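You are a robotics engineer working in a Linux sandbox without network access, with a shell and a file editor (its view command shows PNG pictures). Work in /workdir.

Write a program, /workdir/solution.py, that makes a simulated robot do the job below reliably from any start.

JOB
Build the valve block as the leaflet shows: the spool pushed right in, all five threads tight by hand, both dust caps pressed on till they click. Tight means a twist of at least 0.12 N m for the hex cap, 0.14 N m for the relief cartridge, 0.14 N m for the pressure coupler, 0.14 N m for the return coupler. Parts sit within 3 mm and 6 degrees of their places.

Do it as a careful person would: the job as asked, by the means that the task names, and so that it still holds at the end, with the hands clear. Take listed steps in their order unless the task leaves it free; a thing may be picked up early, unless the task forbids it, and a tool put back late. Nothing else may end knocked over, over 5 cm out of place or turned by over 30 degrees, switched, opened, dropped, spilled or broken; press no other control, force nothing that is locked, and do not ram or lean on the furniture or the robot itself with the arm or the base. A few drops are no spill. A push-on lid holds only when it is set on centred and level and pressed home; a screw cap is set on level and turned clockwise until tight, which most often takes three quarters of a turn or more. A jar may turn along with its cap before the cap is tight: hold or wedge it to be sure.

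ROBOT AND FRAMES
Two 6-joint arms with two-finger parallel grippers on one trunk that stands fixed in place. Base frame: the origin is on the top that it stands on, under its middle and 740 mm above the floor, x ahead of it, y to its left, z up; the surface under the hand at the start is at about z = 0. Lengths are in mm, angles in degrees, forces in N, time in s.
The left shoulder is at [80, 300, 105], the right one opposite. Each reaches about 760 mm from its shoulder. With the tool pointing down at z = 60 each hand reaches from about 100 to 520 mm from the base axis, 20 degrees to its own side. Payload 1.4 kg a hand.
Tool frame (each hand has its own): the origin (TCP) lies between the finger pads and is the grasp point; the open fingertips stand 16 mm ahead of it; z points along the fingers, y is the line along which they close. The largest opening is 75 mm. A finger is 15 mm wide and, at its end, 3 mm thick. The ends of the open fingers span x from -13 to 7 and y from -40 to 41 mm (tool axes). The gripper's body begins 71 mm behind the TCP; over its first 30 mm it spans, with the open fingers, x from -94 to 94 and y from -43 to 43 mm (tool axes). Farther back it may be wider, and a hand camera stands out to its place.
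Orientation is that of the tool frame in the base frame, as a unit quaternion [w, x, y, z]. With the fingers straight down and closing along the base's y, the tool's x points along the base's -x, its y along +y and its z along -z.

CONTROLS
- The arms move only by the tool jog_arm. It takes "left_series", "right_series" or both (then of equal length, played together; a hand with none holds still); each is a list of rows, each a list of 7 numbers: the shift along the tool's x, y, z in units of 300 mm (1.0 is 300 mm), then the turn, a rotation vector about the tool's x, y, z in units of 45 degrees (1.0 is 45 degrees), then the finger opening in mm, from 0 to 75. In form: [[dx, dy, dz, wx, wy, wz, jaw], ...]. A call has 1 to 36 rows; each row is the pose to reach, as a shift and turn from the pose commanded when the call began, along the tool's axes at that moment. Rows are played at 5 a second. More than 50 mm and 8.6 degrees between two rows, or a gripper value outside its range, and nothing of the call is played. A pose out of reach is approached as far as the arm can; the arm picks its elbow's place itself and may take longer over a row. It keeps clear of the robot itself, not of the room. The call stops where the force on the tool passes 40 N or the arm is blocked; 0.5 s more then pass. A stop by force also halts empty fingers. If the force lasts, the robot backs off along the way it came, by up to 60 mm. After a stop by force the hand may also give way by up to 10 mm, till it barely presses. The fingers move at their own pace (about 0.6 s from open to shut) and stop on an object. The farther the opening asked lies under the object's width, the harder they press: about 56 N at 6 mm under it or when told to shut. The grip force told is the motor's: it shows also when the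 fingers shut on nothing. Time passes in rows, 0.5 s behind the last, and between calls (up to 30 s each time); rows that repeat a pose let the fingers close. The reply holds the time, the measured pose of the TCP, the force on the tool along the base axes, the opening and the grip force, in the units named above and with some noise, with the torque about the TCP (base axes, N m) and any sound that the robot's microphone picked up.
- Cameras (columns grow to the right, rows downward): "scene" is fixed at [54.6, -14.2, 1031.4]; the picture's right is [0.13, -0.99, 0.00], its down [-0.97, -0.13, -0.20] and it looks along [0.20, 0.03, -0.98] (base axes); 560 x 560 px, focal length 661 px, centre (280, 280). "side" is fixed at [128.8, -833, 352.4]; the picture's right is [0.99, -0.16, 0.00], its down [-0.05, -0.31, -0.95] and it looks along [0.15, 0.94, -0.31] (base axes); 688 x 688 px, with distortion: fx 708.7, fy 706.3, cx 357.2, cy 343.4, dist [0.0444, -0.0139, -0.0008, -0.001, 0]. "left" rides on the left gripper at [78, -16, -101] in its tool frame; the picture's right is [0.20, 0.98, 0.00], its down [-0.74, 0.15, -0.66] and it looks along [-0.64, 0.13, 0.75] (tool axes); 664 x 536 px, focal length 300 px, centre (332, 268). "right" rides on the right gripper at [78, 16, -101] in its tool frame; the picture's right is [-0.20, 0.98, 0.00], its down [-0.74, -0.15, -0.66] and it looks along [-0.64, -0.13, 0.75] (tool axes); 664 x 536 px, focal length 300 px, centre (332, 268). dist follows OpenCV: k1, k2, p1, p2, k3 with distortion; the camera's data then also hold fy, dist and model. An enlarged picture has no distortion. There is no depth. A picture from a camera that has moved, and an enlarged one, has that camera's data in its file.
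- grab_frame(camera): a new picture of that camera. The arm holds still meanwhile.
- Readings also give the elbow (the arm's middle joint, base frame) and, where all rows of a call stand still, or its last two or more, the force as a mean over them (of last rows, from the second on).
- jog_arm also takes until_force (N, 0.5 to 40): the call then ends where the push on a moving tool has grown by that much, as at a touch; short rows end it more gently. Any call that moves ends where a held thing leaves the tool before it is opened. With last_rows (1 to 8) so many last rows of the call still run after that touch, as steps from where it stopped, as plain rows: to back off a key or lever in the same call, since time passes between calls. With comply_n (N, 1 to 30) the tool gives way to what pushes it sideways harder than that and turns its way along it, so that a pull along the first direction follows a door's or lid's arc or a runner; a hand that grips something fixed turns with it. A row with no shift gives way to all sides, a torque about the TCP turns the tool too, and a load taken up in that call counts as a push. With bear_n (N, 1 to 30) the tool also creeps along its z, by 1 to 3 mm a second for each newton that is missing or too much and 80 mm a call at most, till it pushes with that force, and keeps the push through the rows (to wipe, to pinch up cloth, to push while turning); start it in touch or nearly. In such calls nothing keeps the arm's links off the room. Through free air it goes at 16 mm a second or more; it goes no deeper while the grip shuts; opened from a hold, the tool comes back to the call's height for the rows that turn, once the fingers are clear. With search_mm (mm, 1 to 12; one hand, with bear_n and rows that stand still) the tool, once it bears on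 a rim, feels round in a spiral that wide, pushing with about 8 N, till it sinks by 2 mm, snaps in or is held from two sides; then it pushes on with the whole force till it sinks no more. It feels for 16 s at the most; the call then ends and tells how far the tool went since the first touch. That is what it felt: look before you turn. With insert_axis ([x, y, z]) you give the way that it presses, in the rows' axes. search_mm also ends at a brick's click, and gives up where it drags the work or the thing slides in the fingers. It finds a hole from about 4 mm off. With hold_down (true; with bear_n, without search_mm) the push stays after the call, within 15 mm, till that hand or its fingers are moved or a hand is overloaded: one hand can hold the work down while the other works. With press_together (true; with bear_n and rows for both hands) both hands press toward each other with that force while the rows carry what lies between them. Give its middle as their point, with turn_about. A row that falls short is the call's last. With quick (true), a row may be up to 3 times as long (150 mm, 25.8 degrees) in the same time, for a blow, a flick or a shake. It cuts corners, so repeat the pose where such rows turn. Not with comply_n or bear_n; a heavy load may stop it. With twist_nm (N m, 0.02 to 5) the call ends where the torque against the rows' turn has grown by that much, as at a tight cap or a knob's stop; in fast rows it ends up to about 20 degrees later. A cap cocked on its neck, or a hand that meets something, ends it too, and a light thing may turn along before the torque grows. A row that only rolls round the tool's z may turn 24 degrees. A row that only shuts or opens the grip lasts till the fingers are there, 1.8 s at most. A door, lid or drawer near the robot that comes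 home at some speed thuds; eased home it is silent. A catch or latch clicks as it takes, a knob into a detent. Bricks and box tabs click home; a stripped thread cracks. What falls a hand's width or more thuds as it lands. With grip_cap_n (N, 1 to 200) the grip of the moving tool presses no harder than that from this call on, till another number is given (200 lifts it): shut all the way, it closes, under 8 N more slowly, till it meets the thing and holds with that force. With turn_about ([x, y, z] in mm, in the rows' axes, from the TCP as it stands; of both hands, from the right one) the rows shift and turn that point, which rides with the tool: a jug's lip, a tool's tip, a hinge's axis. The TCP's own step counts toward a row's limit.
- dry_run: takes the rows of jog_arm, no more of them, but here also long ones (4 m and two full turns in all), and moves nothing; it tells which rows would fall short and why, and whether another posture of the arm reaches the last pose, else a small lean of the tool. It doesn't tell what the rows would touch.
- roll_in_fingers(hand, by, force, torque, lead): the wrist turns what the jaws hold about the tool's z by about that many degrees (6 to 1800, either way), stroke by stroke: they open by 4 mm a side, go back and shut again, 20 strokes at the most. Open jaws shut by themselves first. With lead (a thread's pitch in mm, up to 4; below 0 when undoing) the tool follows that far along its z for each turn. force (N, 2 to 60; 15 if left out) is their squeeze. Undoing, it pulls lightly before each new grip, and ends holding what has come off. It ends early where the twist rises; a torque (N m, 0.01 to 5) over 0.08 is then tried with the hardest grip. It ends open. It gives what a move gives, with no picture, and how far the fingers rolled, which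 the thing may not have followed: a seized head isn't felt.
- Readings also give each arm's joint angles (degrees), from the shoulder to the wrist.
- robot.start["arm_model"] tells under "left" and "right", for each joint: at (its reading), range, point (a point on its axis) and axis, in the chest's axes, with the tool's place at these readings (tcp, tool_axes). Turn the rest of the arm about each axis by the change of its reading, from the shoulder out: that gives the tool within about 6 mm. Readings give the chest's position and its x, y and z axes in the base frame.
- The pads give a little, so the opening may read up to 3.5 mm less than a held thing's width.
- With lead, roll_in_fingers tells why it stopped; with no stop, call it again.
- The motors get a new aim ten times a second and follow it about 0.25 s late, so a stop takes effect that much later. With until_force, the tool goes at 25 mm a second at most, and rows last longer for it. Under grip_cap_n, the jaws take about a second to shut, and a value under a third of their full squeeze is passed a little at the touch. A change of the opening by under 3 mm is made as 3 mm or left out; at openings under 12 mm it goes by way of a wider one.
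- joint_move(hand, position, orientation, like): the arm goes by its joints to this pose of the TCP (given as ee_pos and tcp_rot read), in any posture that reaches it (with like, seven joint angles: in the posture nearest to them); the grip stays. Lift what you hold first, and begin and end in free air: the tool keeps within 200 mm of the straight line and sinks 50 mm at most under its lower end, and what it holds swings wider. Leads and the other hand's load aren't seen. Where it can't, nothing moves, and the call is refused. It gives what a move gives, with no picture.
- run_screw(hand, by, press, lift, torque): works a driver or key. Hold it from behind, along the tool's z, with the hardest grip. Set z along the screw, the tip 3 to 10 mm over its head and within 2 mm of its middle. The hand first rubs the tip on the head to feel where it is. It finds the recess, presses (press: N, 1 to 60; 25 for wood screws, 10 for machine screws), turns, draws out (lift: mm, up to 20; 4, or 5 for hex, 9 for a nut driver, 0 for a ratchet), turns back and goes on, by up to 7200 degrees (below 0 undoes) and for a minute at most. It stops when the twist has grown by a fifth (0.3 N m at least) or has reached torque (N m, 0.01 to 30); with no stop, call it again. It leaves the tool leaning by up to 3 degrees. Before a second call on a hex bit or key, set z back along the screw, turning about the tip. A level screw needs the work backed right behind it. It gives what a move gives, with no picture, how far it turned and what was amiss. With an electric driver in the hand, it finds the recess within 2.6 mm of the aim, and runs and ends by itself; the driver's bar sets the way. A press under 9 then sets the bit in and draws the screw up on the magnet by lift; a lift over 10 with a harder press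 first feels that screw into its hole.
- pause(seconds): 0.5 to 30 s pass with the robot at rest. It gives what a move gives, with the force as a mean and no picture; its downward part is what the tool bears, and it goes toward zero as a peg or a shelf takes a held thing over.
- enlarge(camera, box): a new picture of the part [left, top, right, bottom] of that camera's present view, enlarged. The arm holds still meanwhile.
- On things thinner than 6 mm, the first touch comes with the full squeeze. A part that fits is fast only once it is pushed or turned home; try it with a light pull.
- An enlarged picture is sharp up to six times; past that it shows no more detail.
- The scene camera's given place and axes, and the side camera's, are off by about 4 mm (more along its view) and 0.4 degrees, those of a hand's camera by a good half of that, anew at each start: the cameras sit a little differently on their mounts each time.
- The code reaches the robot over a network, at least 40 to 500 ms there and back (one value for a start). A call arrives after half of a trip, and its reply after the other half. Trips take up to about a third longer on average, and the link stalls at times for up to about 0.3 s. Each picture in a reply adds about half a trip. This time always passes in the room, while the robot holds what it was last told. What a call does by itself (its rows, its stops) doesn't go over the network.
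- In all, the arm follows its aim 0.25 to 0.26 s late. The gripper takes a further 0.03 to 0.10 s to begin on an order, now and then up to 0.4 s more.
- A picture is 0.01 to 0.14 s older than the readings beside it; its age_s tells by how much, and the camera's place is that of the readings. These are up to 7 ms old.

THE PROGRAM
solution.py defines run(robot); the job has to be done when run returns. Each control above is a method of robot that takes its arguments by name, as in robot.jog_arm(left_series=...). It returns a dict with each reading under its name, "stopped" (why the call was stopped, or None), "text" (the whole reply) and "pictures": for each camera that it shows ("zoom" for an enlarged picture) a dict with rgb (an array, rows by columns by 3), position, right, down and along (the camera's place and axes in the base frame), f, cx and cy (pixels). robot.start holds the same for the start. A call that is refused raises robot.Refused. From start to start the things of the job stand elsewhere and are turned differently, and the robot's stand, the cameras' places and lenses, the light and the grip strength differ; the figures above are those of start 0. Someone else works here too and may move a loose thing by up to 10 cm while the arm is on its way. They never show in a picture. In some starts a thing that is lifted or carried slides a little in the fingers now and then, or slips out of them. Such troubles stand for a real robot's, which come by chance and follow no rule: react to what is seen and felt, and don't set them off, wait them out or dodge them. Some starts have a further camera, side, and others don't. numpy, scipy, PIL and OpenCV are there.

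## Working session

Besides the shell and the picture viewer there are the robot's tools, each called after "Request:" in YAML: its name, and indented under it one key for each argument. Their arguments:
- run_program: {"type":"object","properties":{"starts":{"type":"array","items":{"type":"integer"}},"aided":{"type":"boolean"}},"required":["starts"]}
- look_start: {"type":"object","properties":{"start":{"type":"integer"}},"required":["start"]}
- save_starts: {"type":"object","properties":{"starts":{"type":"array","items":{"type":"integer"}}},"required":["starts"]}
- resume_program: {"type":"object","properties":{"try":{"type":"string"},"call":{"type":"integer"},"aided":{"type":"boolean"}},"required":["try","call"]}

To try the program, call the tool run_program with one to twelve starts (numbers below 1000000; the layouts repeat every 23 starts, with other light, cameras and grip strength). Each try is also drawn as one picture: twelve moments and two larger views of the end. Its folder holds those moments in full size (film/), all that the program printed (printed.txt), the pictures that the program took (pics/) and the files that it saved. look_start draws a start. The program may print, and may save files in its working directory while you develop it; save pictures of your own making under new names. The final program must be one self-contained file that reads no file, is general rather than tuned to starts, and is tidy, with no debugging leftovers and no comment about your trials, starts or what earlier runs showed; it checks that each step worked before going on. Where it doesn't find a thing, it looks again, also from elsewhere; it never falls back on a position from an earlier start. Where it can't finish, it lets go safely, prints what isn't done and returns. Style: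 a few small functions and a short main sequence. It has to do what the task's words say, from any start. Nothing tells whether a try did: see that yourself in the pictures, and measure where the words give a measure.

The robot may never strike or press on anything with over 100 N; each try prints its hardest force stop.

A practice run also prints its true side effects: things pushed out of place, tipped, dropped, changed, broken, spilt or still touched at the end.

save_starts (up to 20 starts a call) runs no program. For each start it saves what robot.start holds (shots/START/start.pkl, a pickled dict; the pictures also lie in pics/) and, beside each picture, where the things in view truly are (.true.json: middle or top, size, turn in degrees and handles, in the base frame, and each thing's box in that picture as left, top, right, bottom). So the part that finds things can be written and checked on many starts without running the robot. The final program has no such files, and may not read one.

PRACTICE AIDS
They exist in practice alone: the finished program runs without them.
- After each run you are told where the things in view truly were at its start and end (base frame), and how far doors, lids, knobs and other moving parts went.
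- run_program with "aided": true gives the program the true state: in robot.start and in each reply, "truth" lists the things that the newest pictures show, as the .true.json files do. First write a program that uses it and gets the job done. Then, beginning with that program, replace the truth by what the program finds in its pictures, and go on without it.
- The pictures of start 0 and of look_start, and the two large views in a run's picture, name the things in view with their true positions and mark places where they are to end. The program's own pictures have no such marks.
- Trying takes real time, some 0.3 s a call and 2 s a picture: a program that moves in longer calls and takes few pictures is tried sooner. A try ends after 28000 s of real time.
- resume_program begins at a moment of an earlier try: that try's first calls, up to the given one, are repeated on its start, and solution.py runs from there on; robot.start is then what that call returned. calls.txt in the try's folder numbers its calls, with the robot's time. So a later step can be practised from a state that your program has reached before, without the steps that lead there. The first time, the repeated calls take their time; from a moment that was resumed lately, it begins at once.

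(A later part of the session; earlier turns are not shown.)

View /workdir/runs/034_start251/film.png

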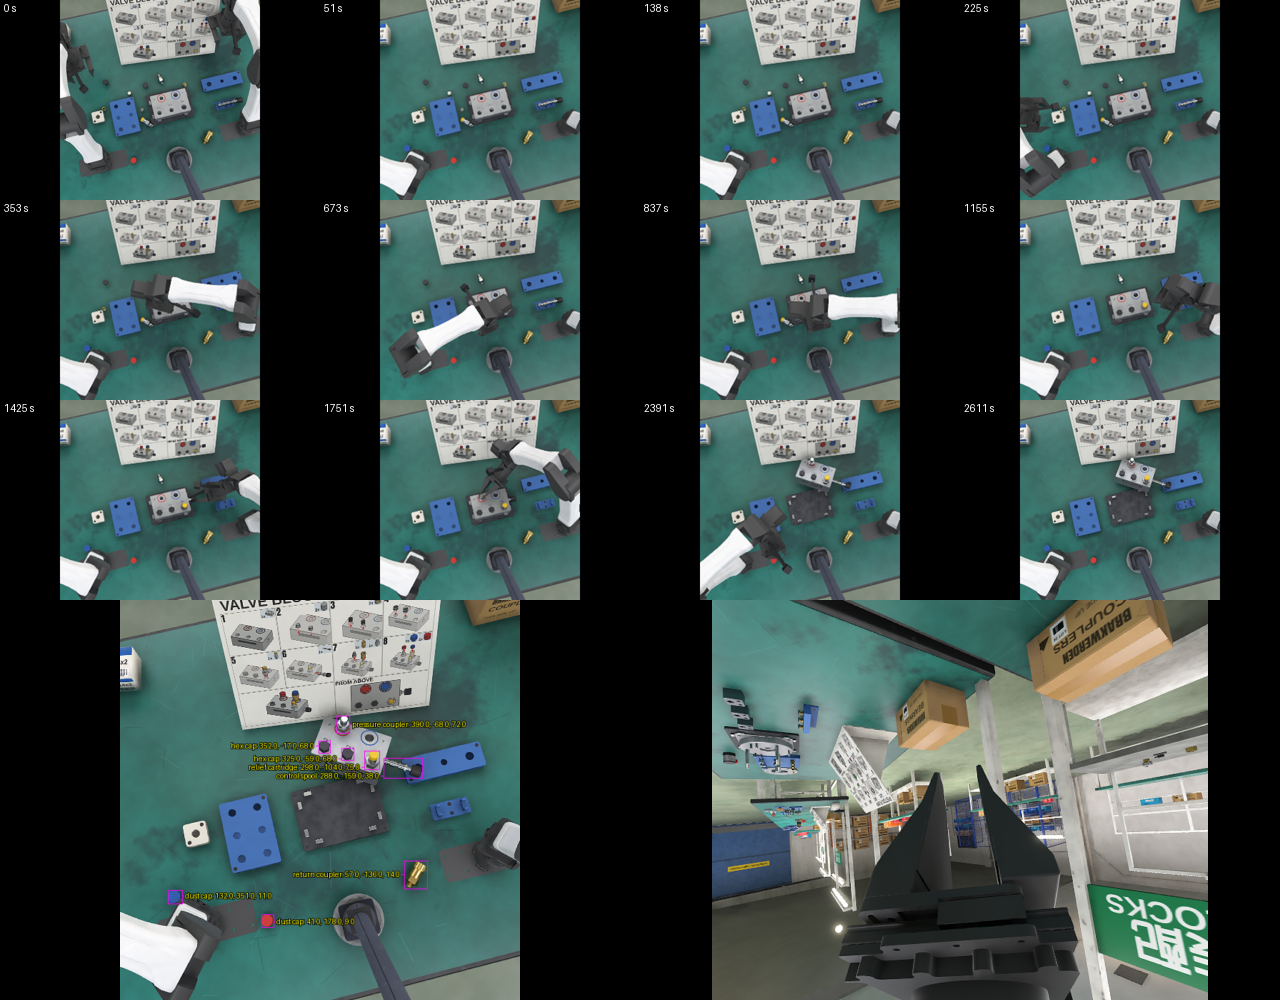

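```bash
cd /workdir; md5sum solution.py runs/034_start257/solution.py; python3 - <<'EOF'
import cv2,numpy as np
ims=[]
for s in [246,248,249,250,252,253,254,255,256,257]:
    im=cv2.imread(f'runs/034_start{s}/film.png');h,w=im.shape[:2]
    c=im[int(h*.6):,int(w*.04):int(w*.46)];c=cv2.resize(c,(480,360),interpolation=cv2.INTER_AREA);cv2.putText(c,str(s),(4,24),0,.8,(0,255,255),2);ims.append(c)
ims+=[ims[0]*0]*2
cv2.imwrite('tmp/ends.png',np.vstack([np.hstack(ims[i:i+4]) for i in range(0,12,4)]))
EOF
cat runs/034_start251/printed.txt; ls runs/034_start251/film; ls runs/034_start251/pics | grep png | sort -n | tail -150 | tr '\n' ' '
```

```text
2d53ecf80a217a1c8da20bea2997616d  solution.py
2d53ecf80a217a1c8da20bea2997616d  runs/034_start257/solution.py
hex cap at CV1: the left arm was stopped: stopped in row 7 (left hand): the held thing left the tool; the commanded pose is now the measured one
hex cap at CV2: the left arm was stopped: stopped in row 8 (left hand): the held thing left the tool; the commanded pose is now the measured one
pressure coupler at P: the pressure coupler at P doesn't go in
Giving up: no pressure coupler is to be found. Not done: pressure coupler at P, return coupler at T, red dust cap at P, blue dust cap at T.
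00_0s.png
01_51s.png
02_138s.png
03_225s.png
04_353s.png
05_673s.png
06_837s.png
07_1155s.png
08_1425s.png
09_1751s.png
10_2391s.png
11_2611s.png
1292_zoom.png 1293_zoom.png 1294_zoom.png 1295_zoom.png 1296_zoom.png 1297_zoom.png 1301_zoom.png 1302_zoom.png 1303_zoom.png 1310_zoom.png 1314_zoom.png 1318_zoom.png 1325_zoom.png 1326_zoom.png 1331_zoom.png 1338_zoom.png 1342_zoom.png 1346_zoom.png 1353_zoom.png 1360_zoom.png 1364_zoom.png 1371_zoom.png 1372_zoom.png 1379_zoom.png 1384_zoom.png 1391_zoom.png 1395_zoom.png 1396_zoom.png 1400_zoom.png 1401_zoom.png 1402_zoom.png 1403_zoom.png 1405_zoom.png 1412_zoom.png 1413_zoom.png 1414_zoom.png 1415_zoom.png 1422_zoom.png 1423_zoom.png 1424_zoom.png 1425_zoom.png 1426_zoom.png 1427_zoom.png 1428_zoom.png 1432_zoom.png 1436_zoom.png 1437_zoom.png 1438_zoom.png 1439_zoom.png 1446_zoom.png 1447_zoom.png 1448_zoom.png 1452_zoom.png 1456_zoom.png 1457_zoom.png 1458_zoom.png 1462_zoom.png 1463_zoom.png 1464_zoom.png 1468_zoom.png 1472_zoom.png 1479_zoom.png 1483_zoom.png 1487_zoom.png 1491_zoom.png 1499_zoom.png 1503_zoom.png 1510_zoom.png 1517_zoom.png 1518_zoom.png 1525_zoom.png 1532_zoom.png 1539_zoom.png 1546_zoom.png 1553_zoom.png 1560_zoom.png 1561_zoom.png 1565_zoom.png 1566_zoom.png 1567_zoom.png 1568_zoom.png 1569_zoom.png 1573_zoom.png 1574_zoom.png 1575_zoom.png 1576_zoom.png 1577_zoom.png 1578_zoom.png 1579_zoom.png 1583_zoom.png 1591_zoom.png 1592_zoom.png 1593_zoom.png 1594_zoom.png 1601_zoom.png 1602_zoom.png 1603_zoom.png 1610_zoom.png 1614_zoom.png 1615_zoom.png 1616_zoom.png 1623_zoom.png 1624_zoom.png 1631_zoom.png 1635_zoom.png 1639_zoom.png 1646_zoom.png 1653_zoom.png 1657_zoom.png 1664_zoom.png 1665_zoom.png 1669_zoom.png 1670_zoom.png 1677_zoom.png 1678_zoom.png 1682_zoom.png 1687_zoom.png 1694_zoom.png 1701_zoom.png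 1708_zoom.png 1712_zoom.png 1716_zoom.png 1720_zoom.png 1724_zoom.png 1731_zoom.png 1732_zoom.png 1736_zoom.png 1740_zoom.png 1744_zoom.png 1748_zoom.png 1755_zoom.png 1762_zoom.png 1766_zoom.png 1773_zoom.png 1774_zoom.png 1775_zoom.png 1782_zoom.png 1786_zoom.png 1794_zoom.png 1798_zoom.png 1802_zoom.png 1806_zoom.png 1813_zoom.png 1820_zoom.png 1827_zoom.png 1831_zoom.png 1835_zoom.png 1842_zoom.png 1846_zoom.png 1850_zoom.png 
```

View /workdir/tmp/ends.png

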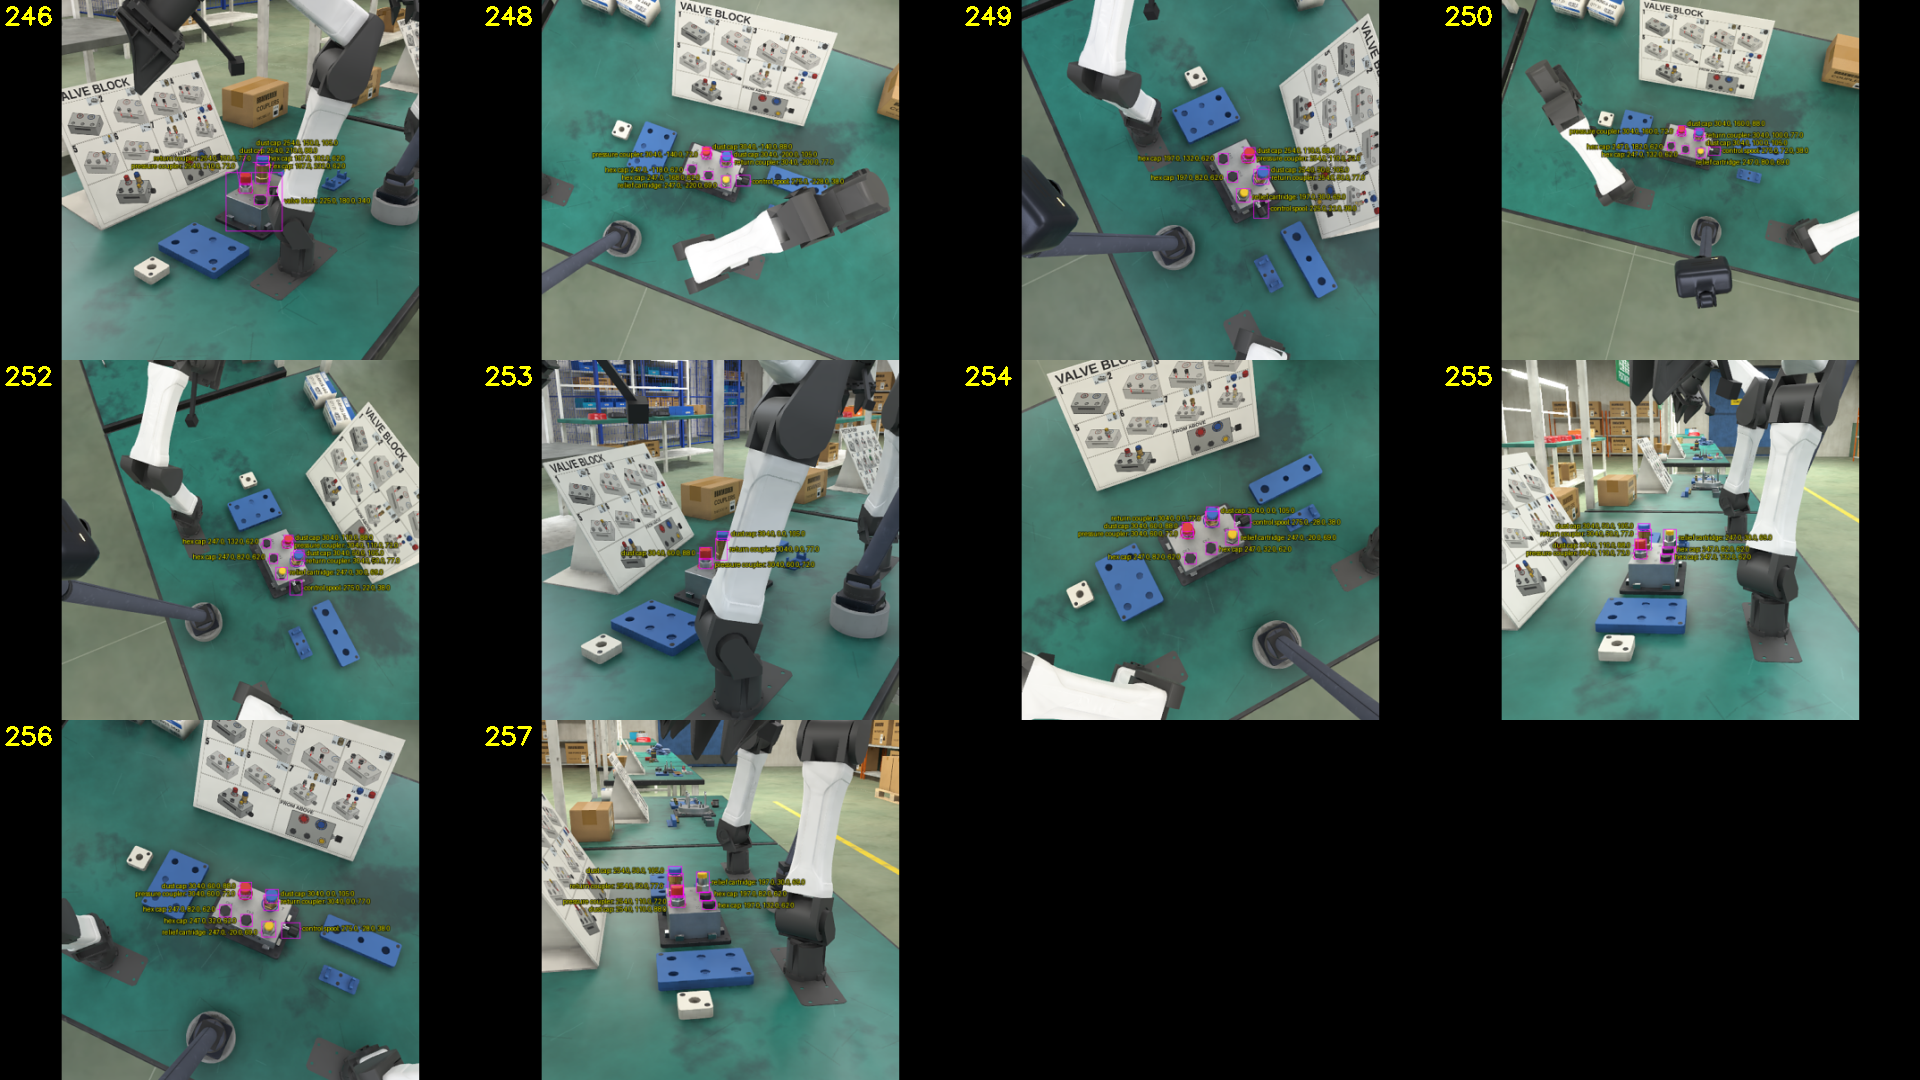

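```bash
cd /workdir/runs/034_start251; awk '$2>1690 && $2<1900 {printf "%s:%s:%s ", $1,$2, substr($4,1,3)}' calls.txt | fold -w 220; echo; ls pics | grep png | sort -n | awk -F_ '$1>1080 && $1<1295 {printf "%s ", $1}'; echo; awk '$4=="enlarge"{n++; if($2>1690&&$2<1900) printf "%s:%s ", n,$2}' calls.txt; echo; ls pics | grep zoom.png | sort -n | awk -F_ '{n++; if($1>1080 && $1<1295) printf "%s=%s ", n,$1}'
```

```text
1054:1690.1:jog 1055:1690.9:jog 1056:1691.6:jog 1057:1692.6:jog 1058:1693.4:jog 1059:1694.1:jog 1060:1694.9:jog 1061:1695.7:jog 1062:1696.4:jog 1063:1697.2:jog 1064:1697.9:jog 1065:1698.7:jog 1066:1699.6:jog 1067:1700.3:
jog 1068:1701.1:jog 1069:1701.9:jog 1070:1702.6:jog 1071:1703.4:jog 1072:1704.2:jog 1073:1704.9:jog 1074:1705.7:jog 1075:1707.5:jog 1076:1711.2:jog 1077:1715.0:jog 1078:1718.8:jog 1079:1719.5:jog 1080:1719.6:enl 1081:171
9.7:enl 1082:1721.1:jog 1083:1722.1:jog 1084:1722.8:jog 1085:1723.6:jog 1086:1724.4:jog 1087:1725.1:jog 1088:1725.9:jog 1089:1726.8:jog 1090:1727.5:jog 1091:1728.3:jog 1092:1729.2:jog 1093:1729.9:jog 1094:1730.7:jog 1095
:1731.5:jog 1096:1732.2:jog 1097:1733.0:jog 1098:1733.7:jog 1099:1734.5:jog 1100:1736.3:jog 1101:1740.0:jog 1102:1743.8:jog 1103:1747.6:jog 1104:1748.4:jog 1105:1748.4:enl 1106:1748.6:enl 1107:1750.0:jog 1108:1751.2:jog 
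1109:1752.0:jog 1110:1753.5:pau 1111:1754.3:jog 1112:1755.9:pau 1113:1756.6:jog 1114:1758.2:pau 1115:1758.9:jog 1116:1760.5:pau 1117:1761.2:jog 1118:1762.8:pau 1119:1763.6:jog 1120:1765.1:pau 1121:1765.9:jog 1122:1767.4:
pau 1123:1768.2:jog 1124:1769.7:pau 1125:1770.5:jog 1126:1771.3:jog 1127:1772.0:jog 1128:1772.8:jog 1129:1773.6:jog 1130:1774.3:jog 1131:1775.1:jog 1132:1775.9:jog 1133:1776.6:jog 1134:1777.6:jog 1135:1778.6:jog 1136:177
9.3:jog 1137:1780.1:jog 1138:1780.9:jog 1139:1781.6:jog 1140:1782.4:jog 1141:1783.2:jog 1142:1783.9:jog 1143:1784.7:jog 1144:1785.5:jog 1145:1786.2:jog 1146:1787.0:jog 1147:1787.8:jog 1148:1789.5:jog 1149:1793.3:jog 1150
:1797.1:jog 1151:1800.8:jog 1152:1801.6:jog 1153:1801.6:enl 1154:1801.8:enl 1155:1803.3:jog 1156:1804.2:jog 1157:1805.0:jog 1158:1805.7:jog 1159:1806.5:jog 1160:1807.3:jog 1161:1808.0:jog 1162:1808.8:jog 1163:1809.6:jog 
1164:1810.3:jog 1165:1811.1:jog 1166:1812.9:jog 1167:1816.6:jog 1168:1820.4:jog 1169:1824.2:jog 1170:1824.9:jog 1171:1826.3:jog 1172:1828.4:jog 1173:1830.0:pau 1174:1832.9:dry 1175:1835.5:jog 1176:1836.3:joi 1177:1837.1:
jog 1178:1838.0:jog 1179:1840.2:jog 1180:1841.1:dry 1181:1843.2:jog 1182:1844.0:joi 1183:1844.1:enl 1184:1845.2:dry 1185:1846.6:jog 1186:1847.4:joi 1187:1847.4:enl 1188:1849.6:enl 1189:1850.9:enl 1190:1852.2:enl 1191:185
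3.4:enl 1192:1855.6:enl 1193:1857.1:dry 1194:1858.6:jog 1195:1859.4:joi 1196:1859.5:enl 1197:1860.7:dry 1198:1862.8:jog 1199:1863.6:joi 1200:1863.6:enl 1201:1865.1:enl 1202:1866.5:enl 1203:1867.7:enl 1204:1868.5:enl 1205
:1869.7:dry 1206:1871.5:jog 1207:1872.2:joi 1208:1872.3:enl 1209:1873.0:dry 1210:1875.0:jog 1211:1875.7:joi 1212:1875.8:enl 1213:1876.7:dry 1214:1880.6:jog 1215:1881.4:joi 1216:1881.4:enl 1217:1883.3:enl 1218:1884.3:dry 
1219:1888.3:jog 1220:1889.0:joi 1221:1889.1:dry 1222:1892.1:jog 1223:1892.9:joi 1224:1892.9:enl 1225:1894.7:enl 1226:1895.6:enl 1227:1896.7:enl 1228:1897.8:enl 1229:1898.9:enl 
1091 1092 1144 1145 1169 1170 1218 1219 1249 1253 1254 1255 1256 1257 1258 1262 1266 1267 1268 1269 1270 1274 1278 1282 1283 1290 1291 1292 1293 1294 
196:1719.6 197:1719.7 198:1748.4 199:1748.6 200:1801.6 201:1801.8 202:1844.1 203:1847.4 204:1849.6 205:1850.9 206:1852.2 207:1853.4 208:1855.6 209:1859.5 210:1863.6 211:1865.1 212:1866.5 213:1867.7 214:1868.5 215:1872.3 216:1875.8 217:1881.4 218:1883.3 219:1892.9 220:1894.7 221:1895.6 222:1896.7 223:1897.8 224:1898.9 
194=1091 195=1092 196=1144 197=1145 198=1169 199=1170 200=1218 201=1219 202=1249 203=1253 204=1254 205=1255 206=1256 207=1257 208=1258 209=1262 210=1266 211=1267 212=1268 213=1269 214=1270 215=1274 216=1278 217=1282 218=1283 219=1290 220=1291 221=1292 222=1293 223=1294 
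```

```bash
cd /workdir; ls runs/034_start251/pics | grep zoom.png | sort -n | awk -F_ '$1>950 && $1<1095 {printf "%s ", $1}'; echo; L=$(ls runs/034_start251/pics | grep zoom.png | sort -n | awk -F_ '$1<=1253 {print $1}' | tail -16 | tr '\n' ' '); echo $L; tmp/P 034_start251 4 470 $L
```

```text
954 964 969 973 977 986 994 999 1004 1005 1015 1016 1064 1065 1091 1092 
1004 1005 1015 1016 1064 1065 1091 1092 1144 1145 1169 1170 1218 1219 1249 1253
```

View /workdir/tmp/o.png

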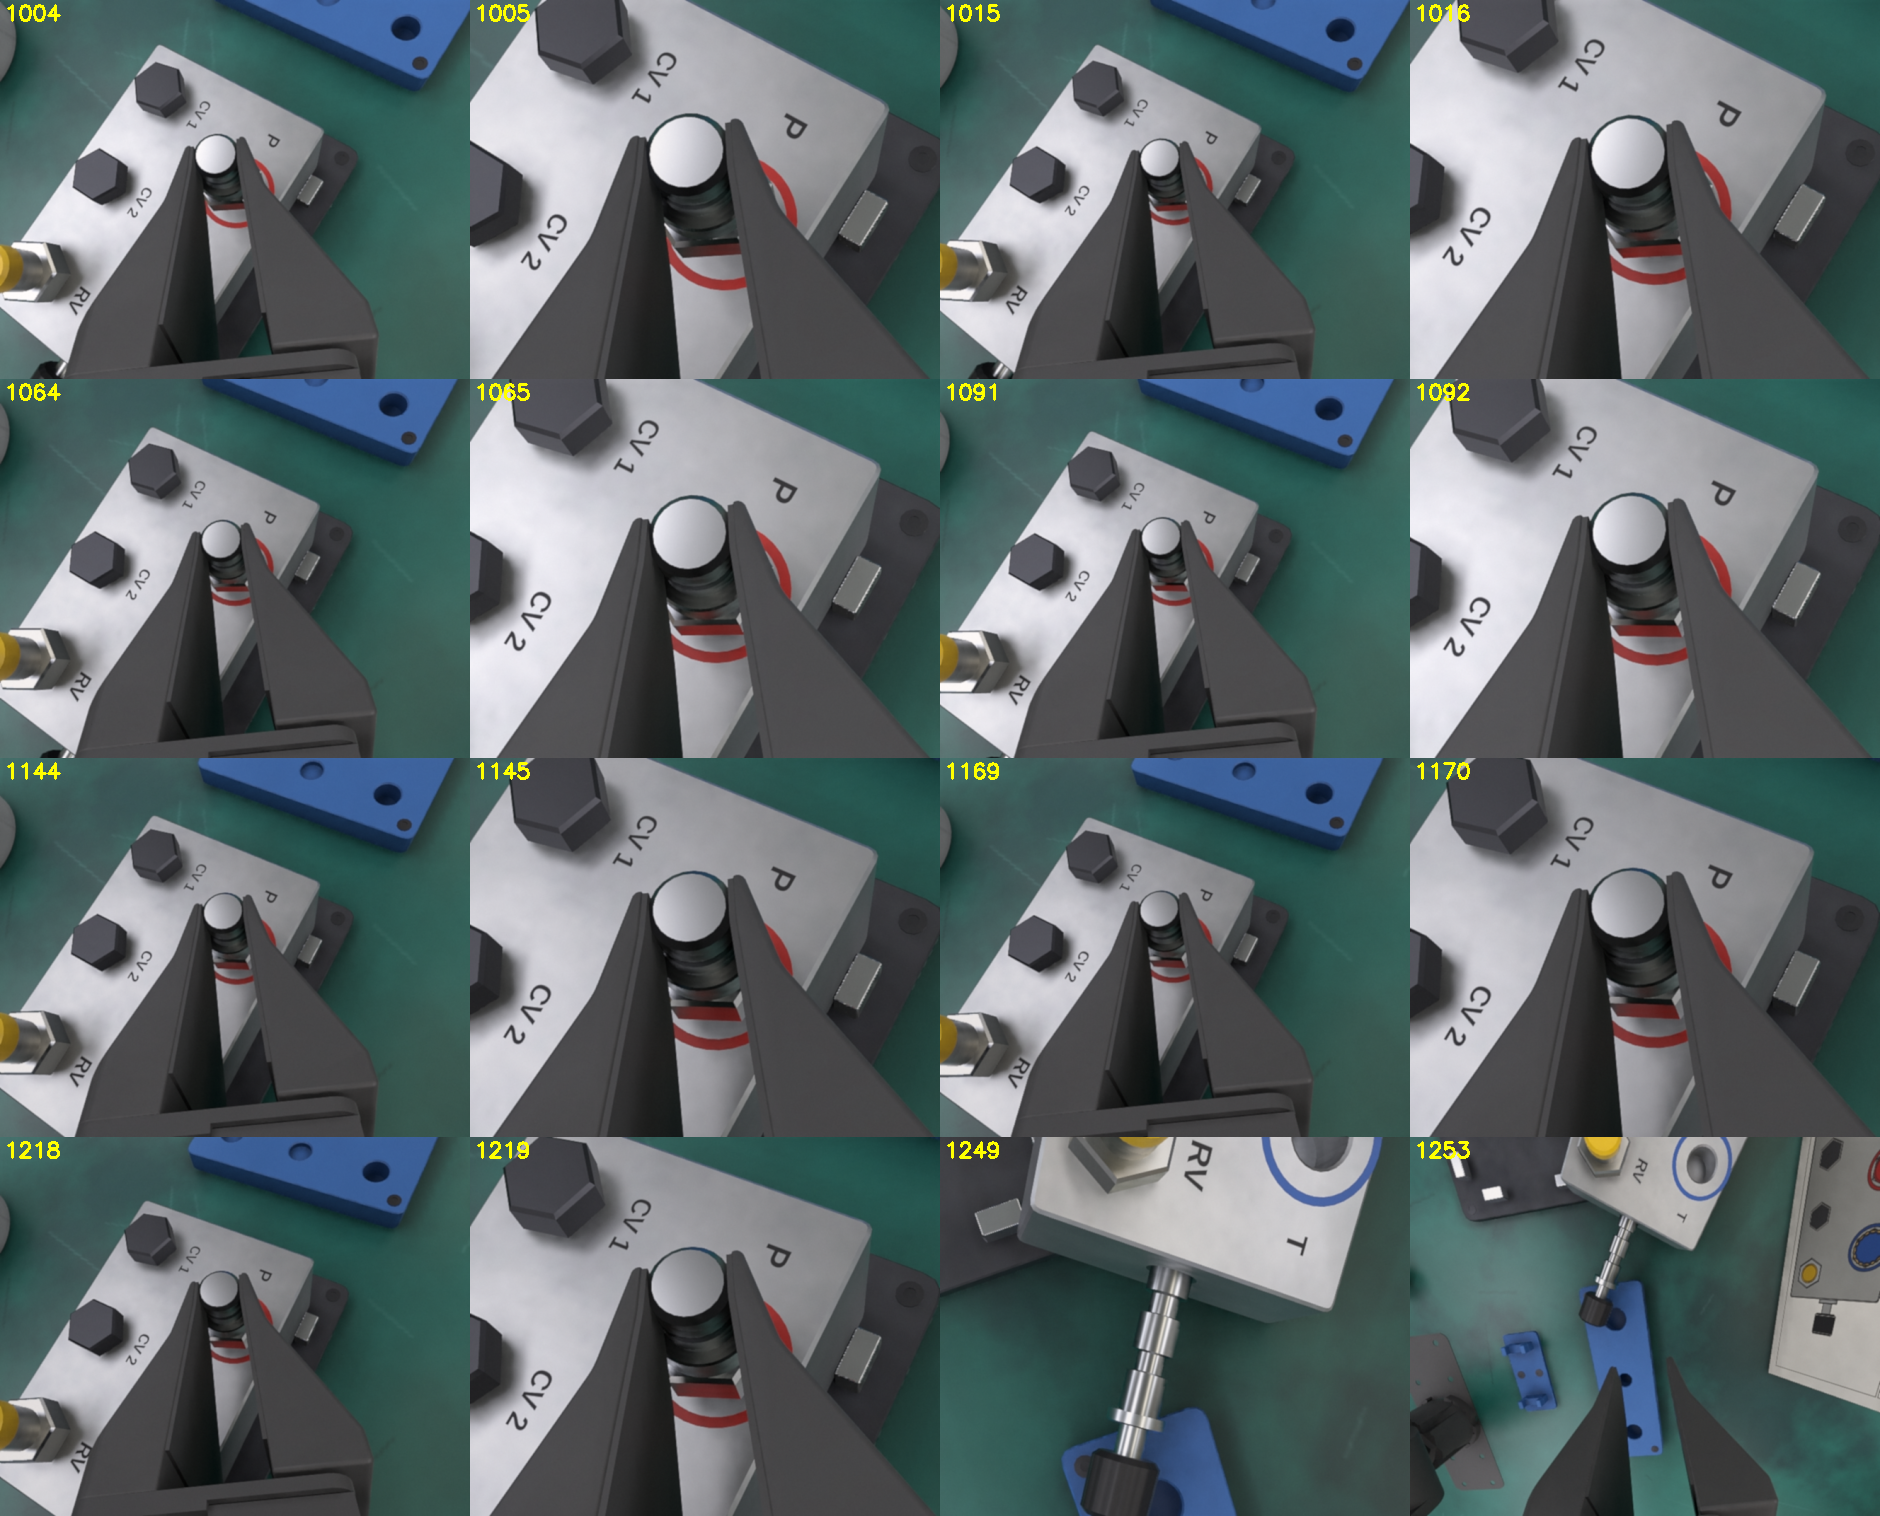

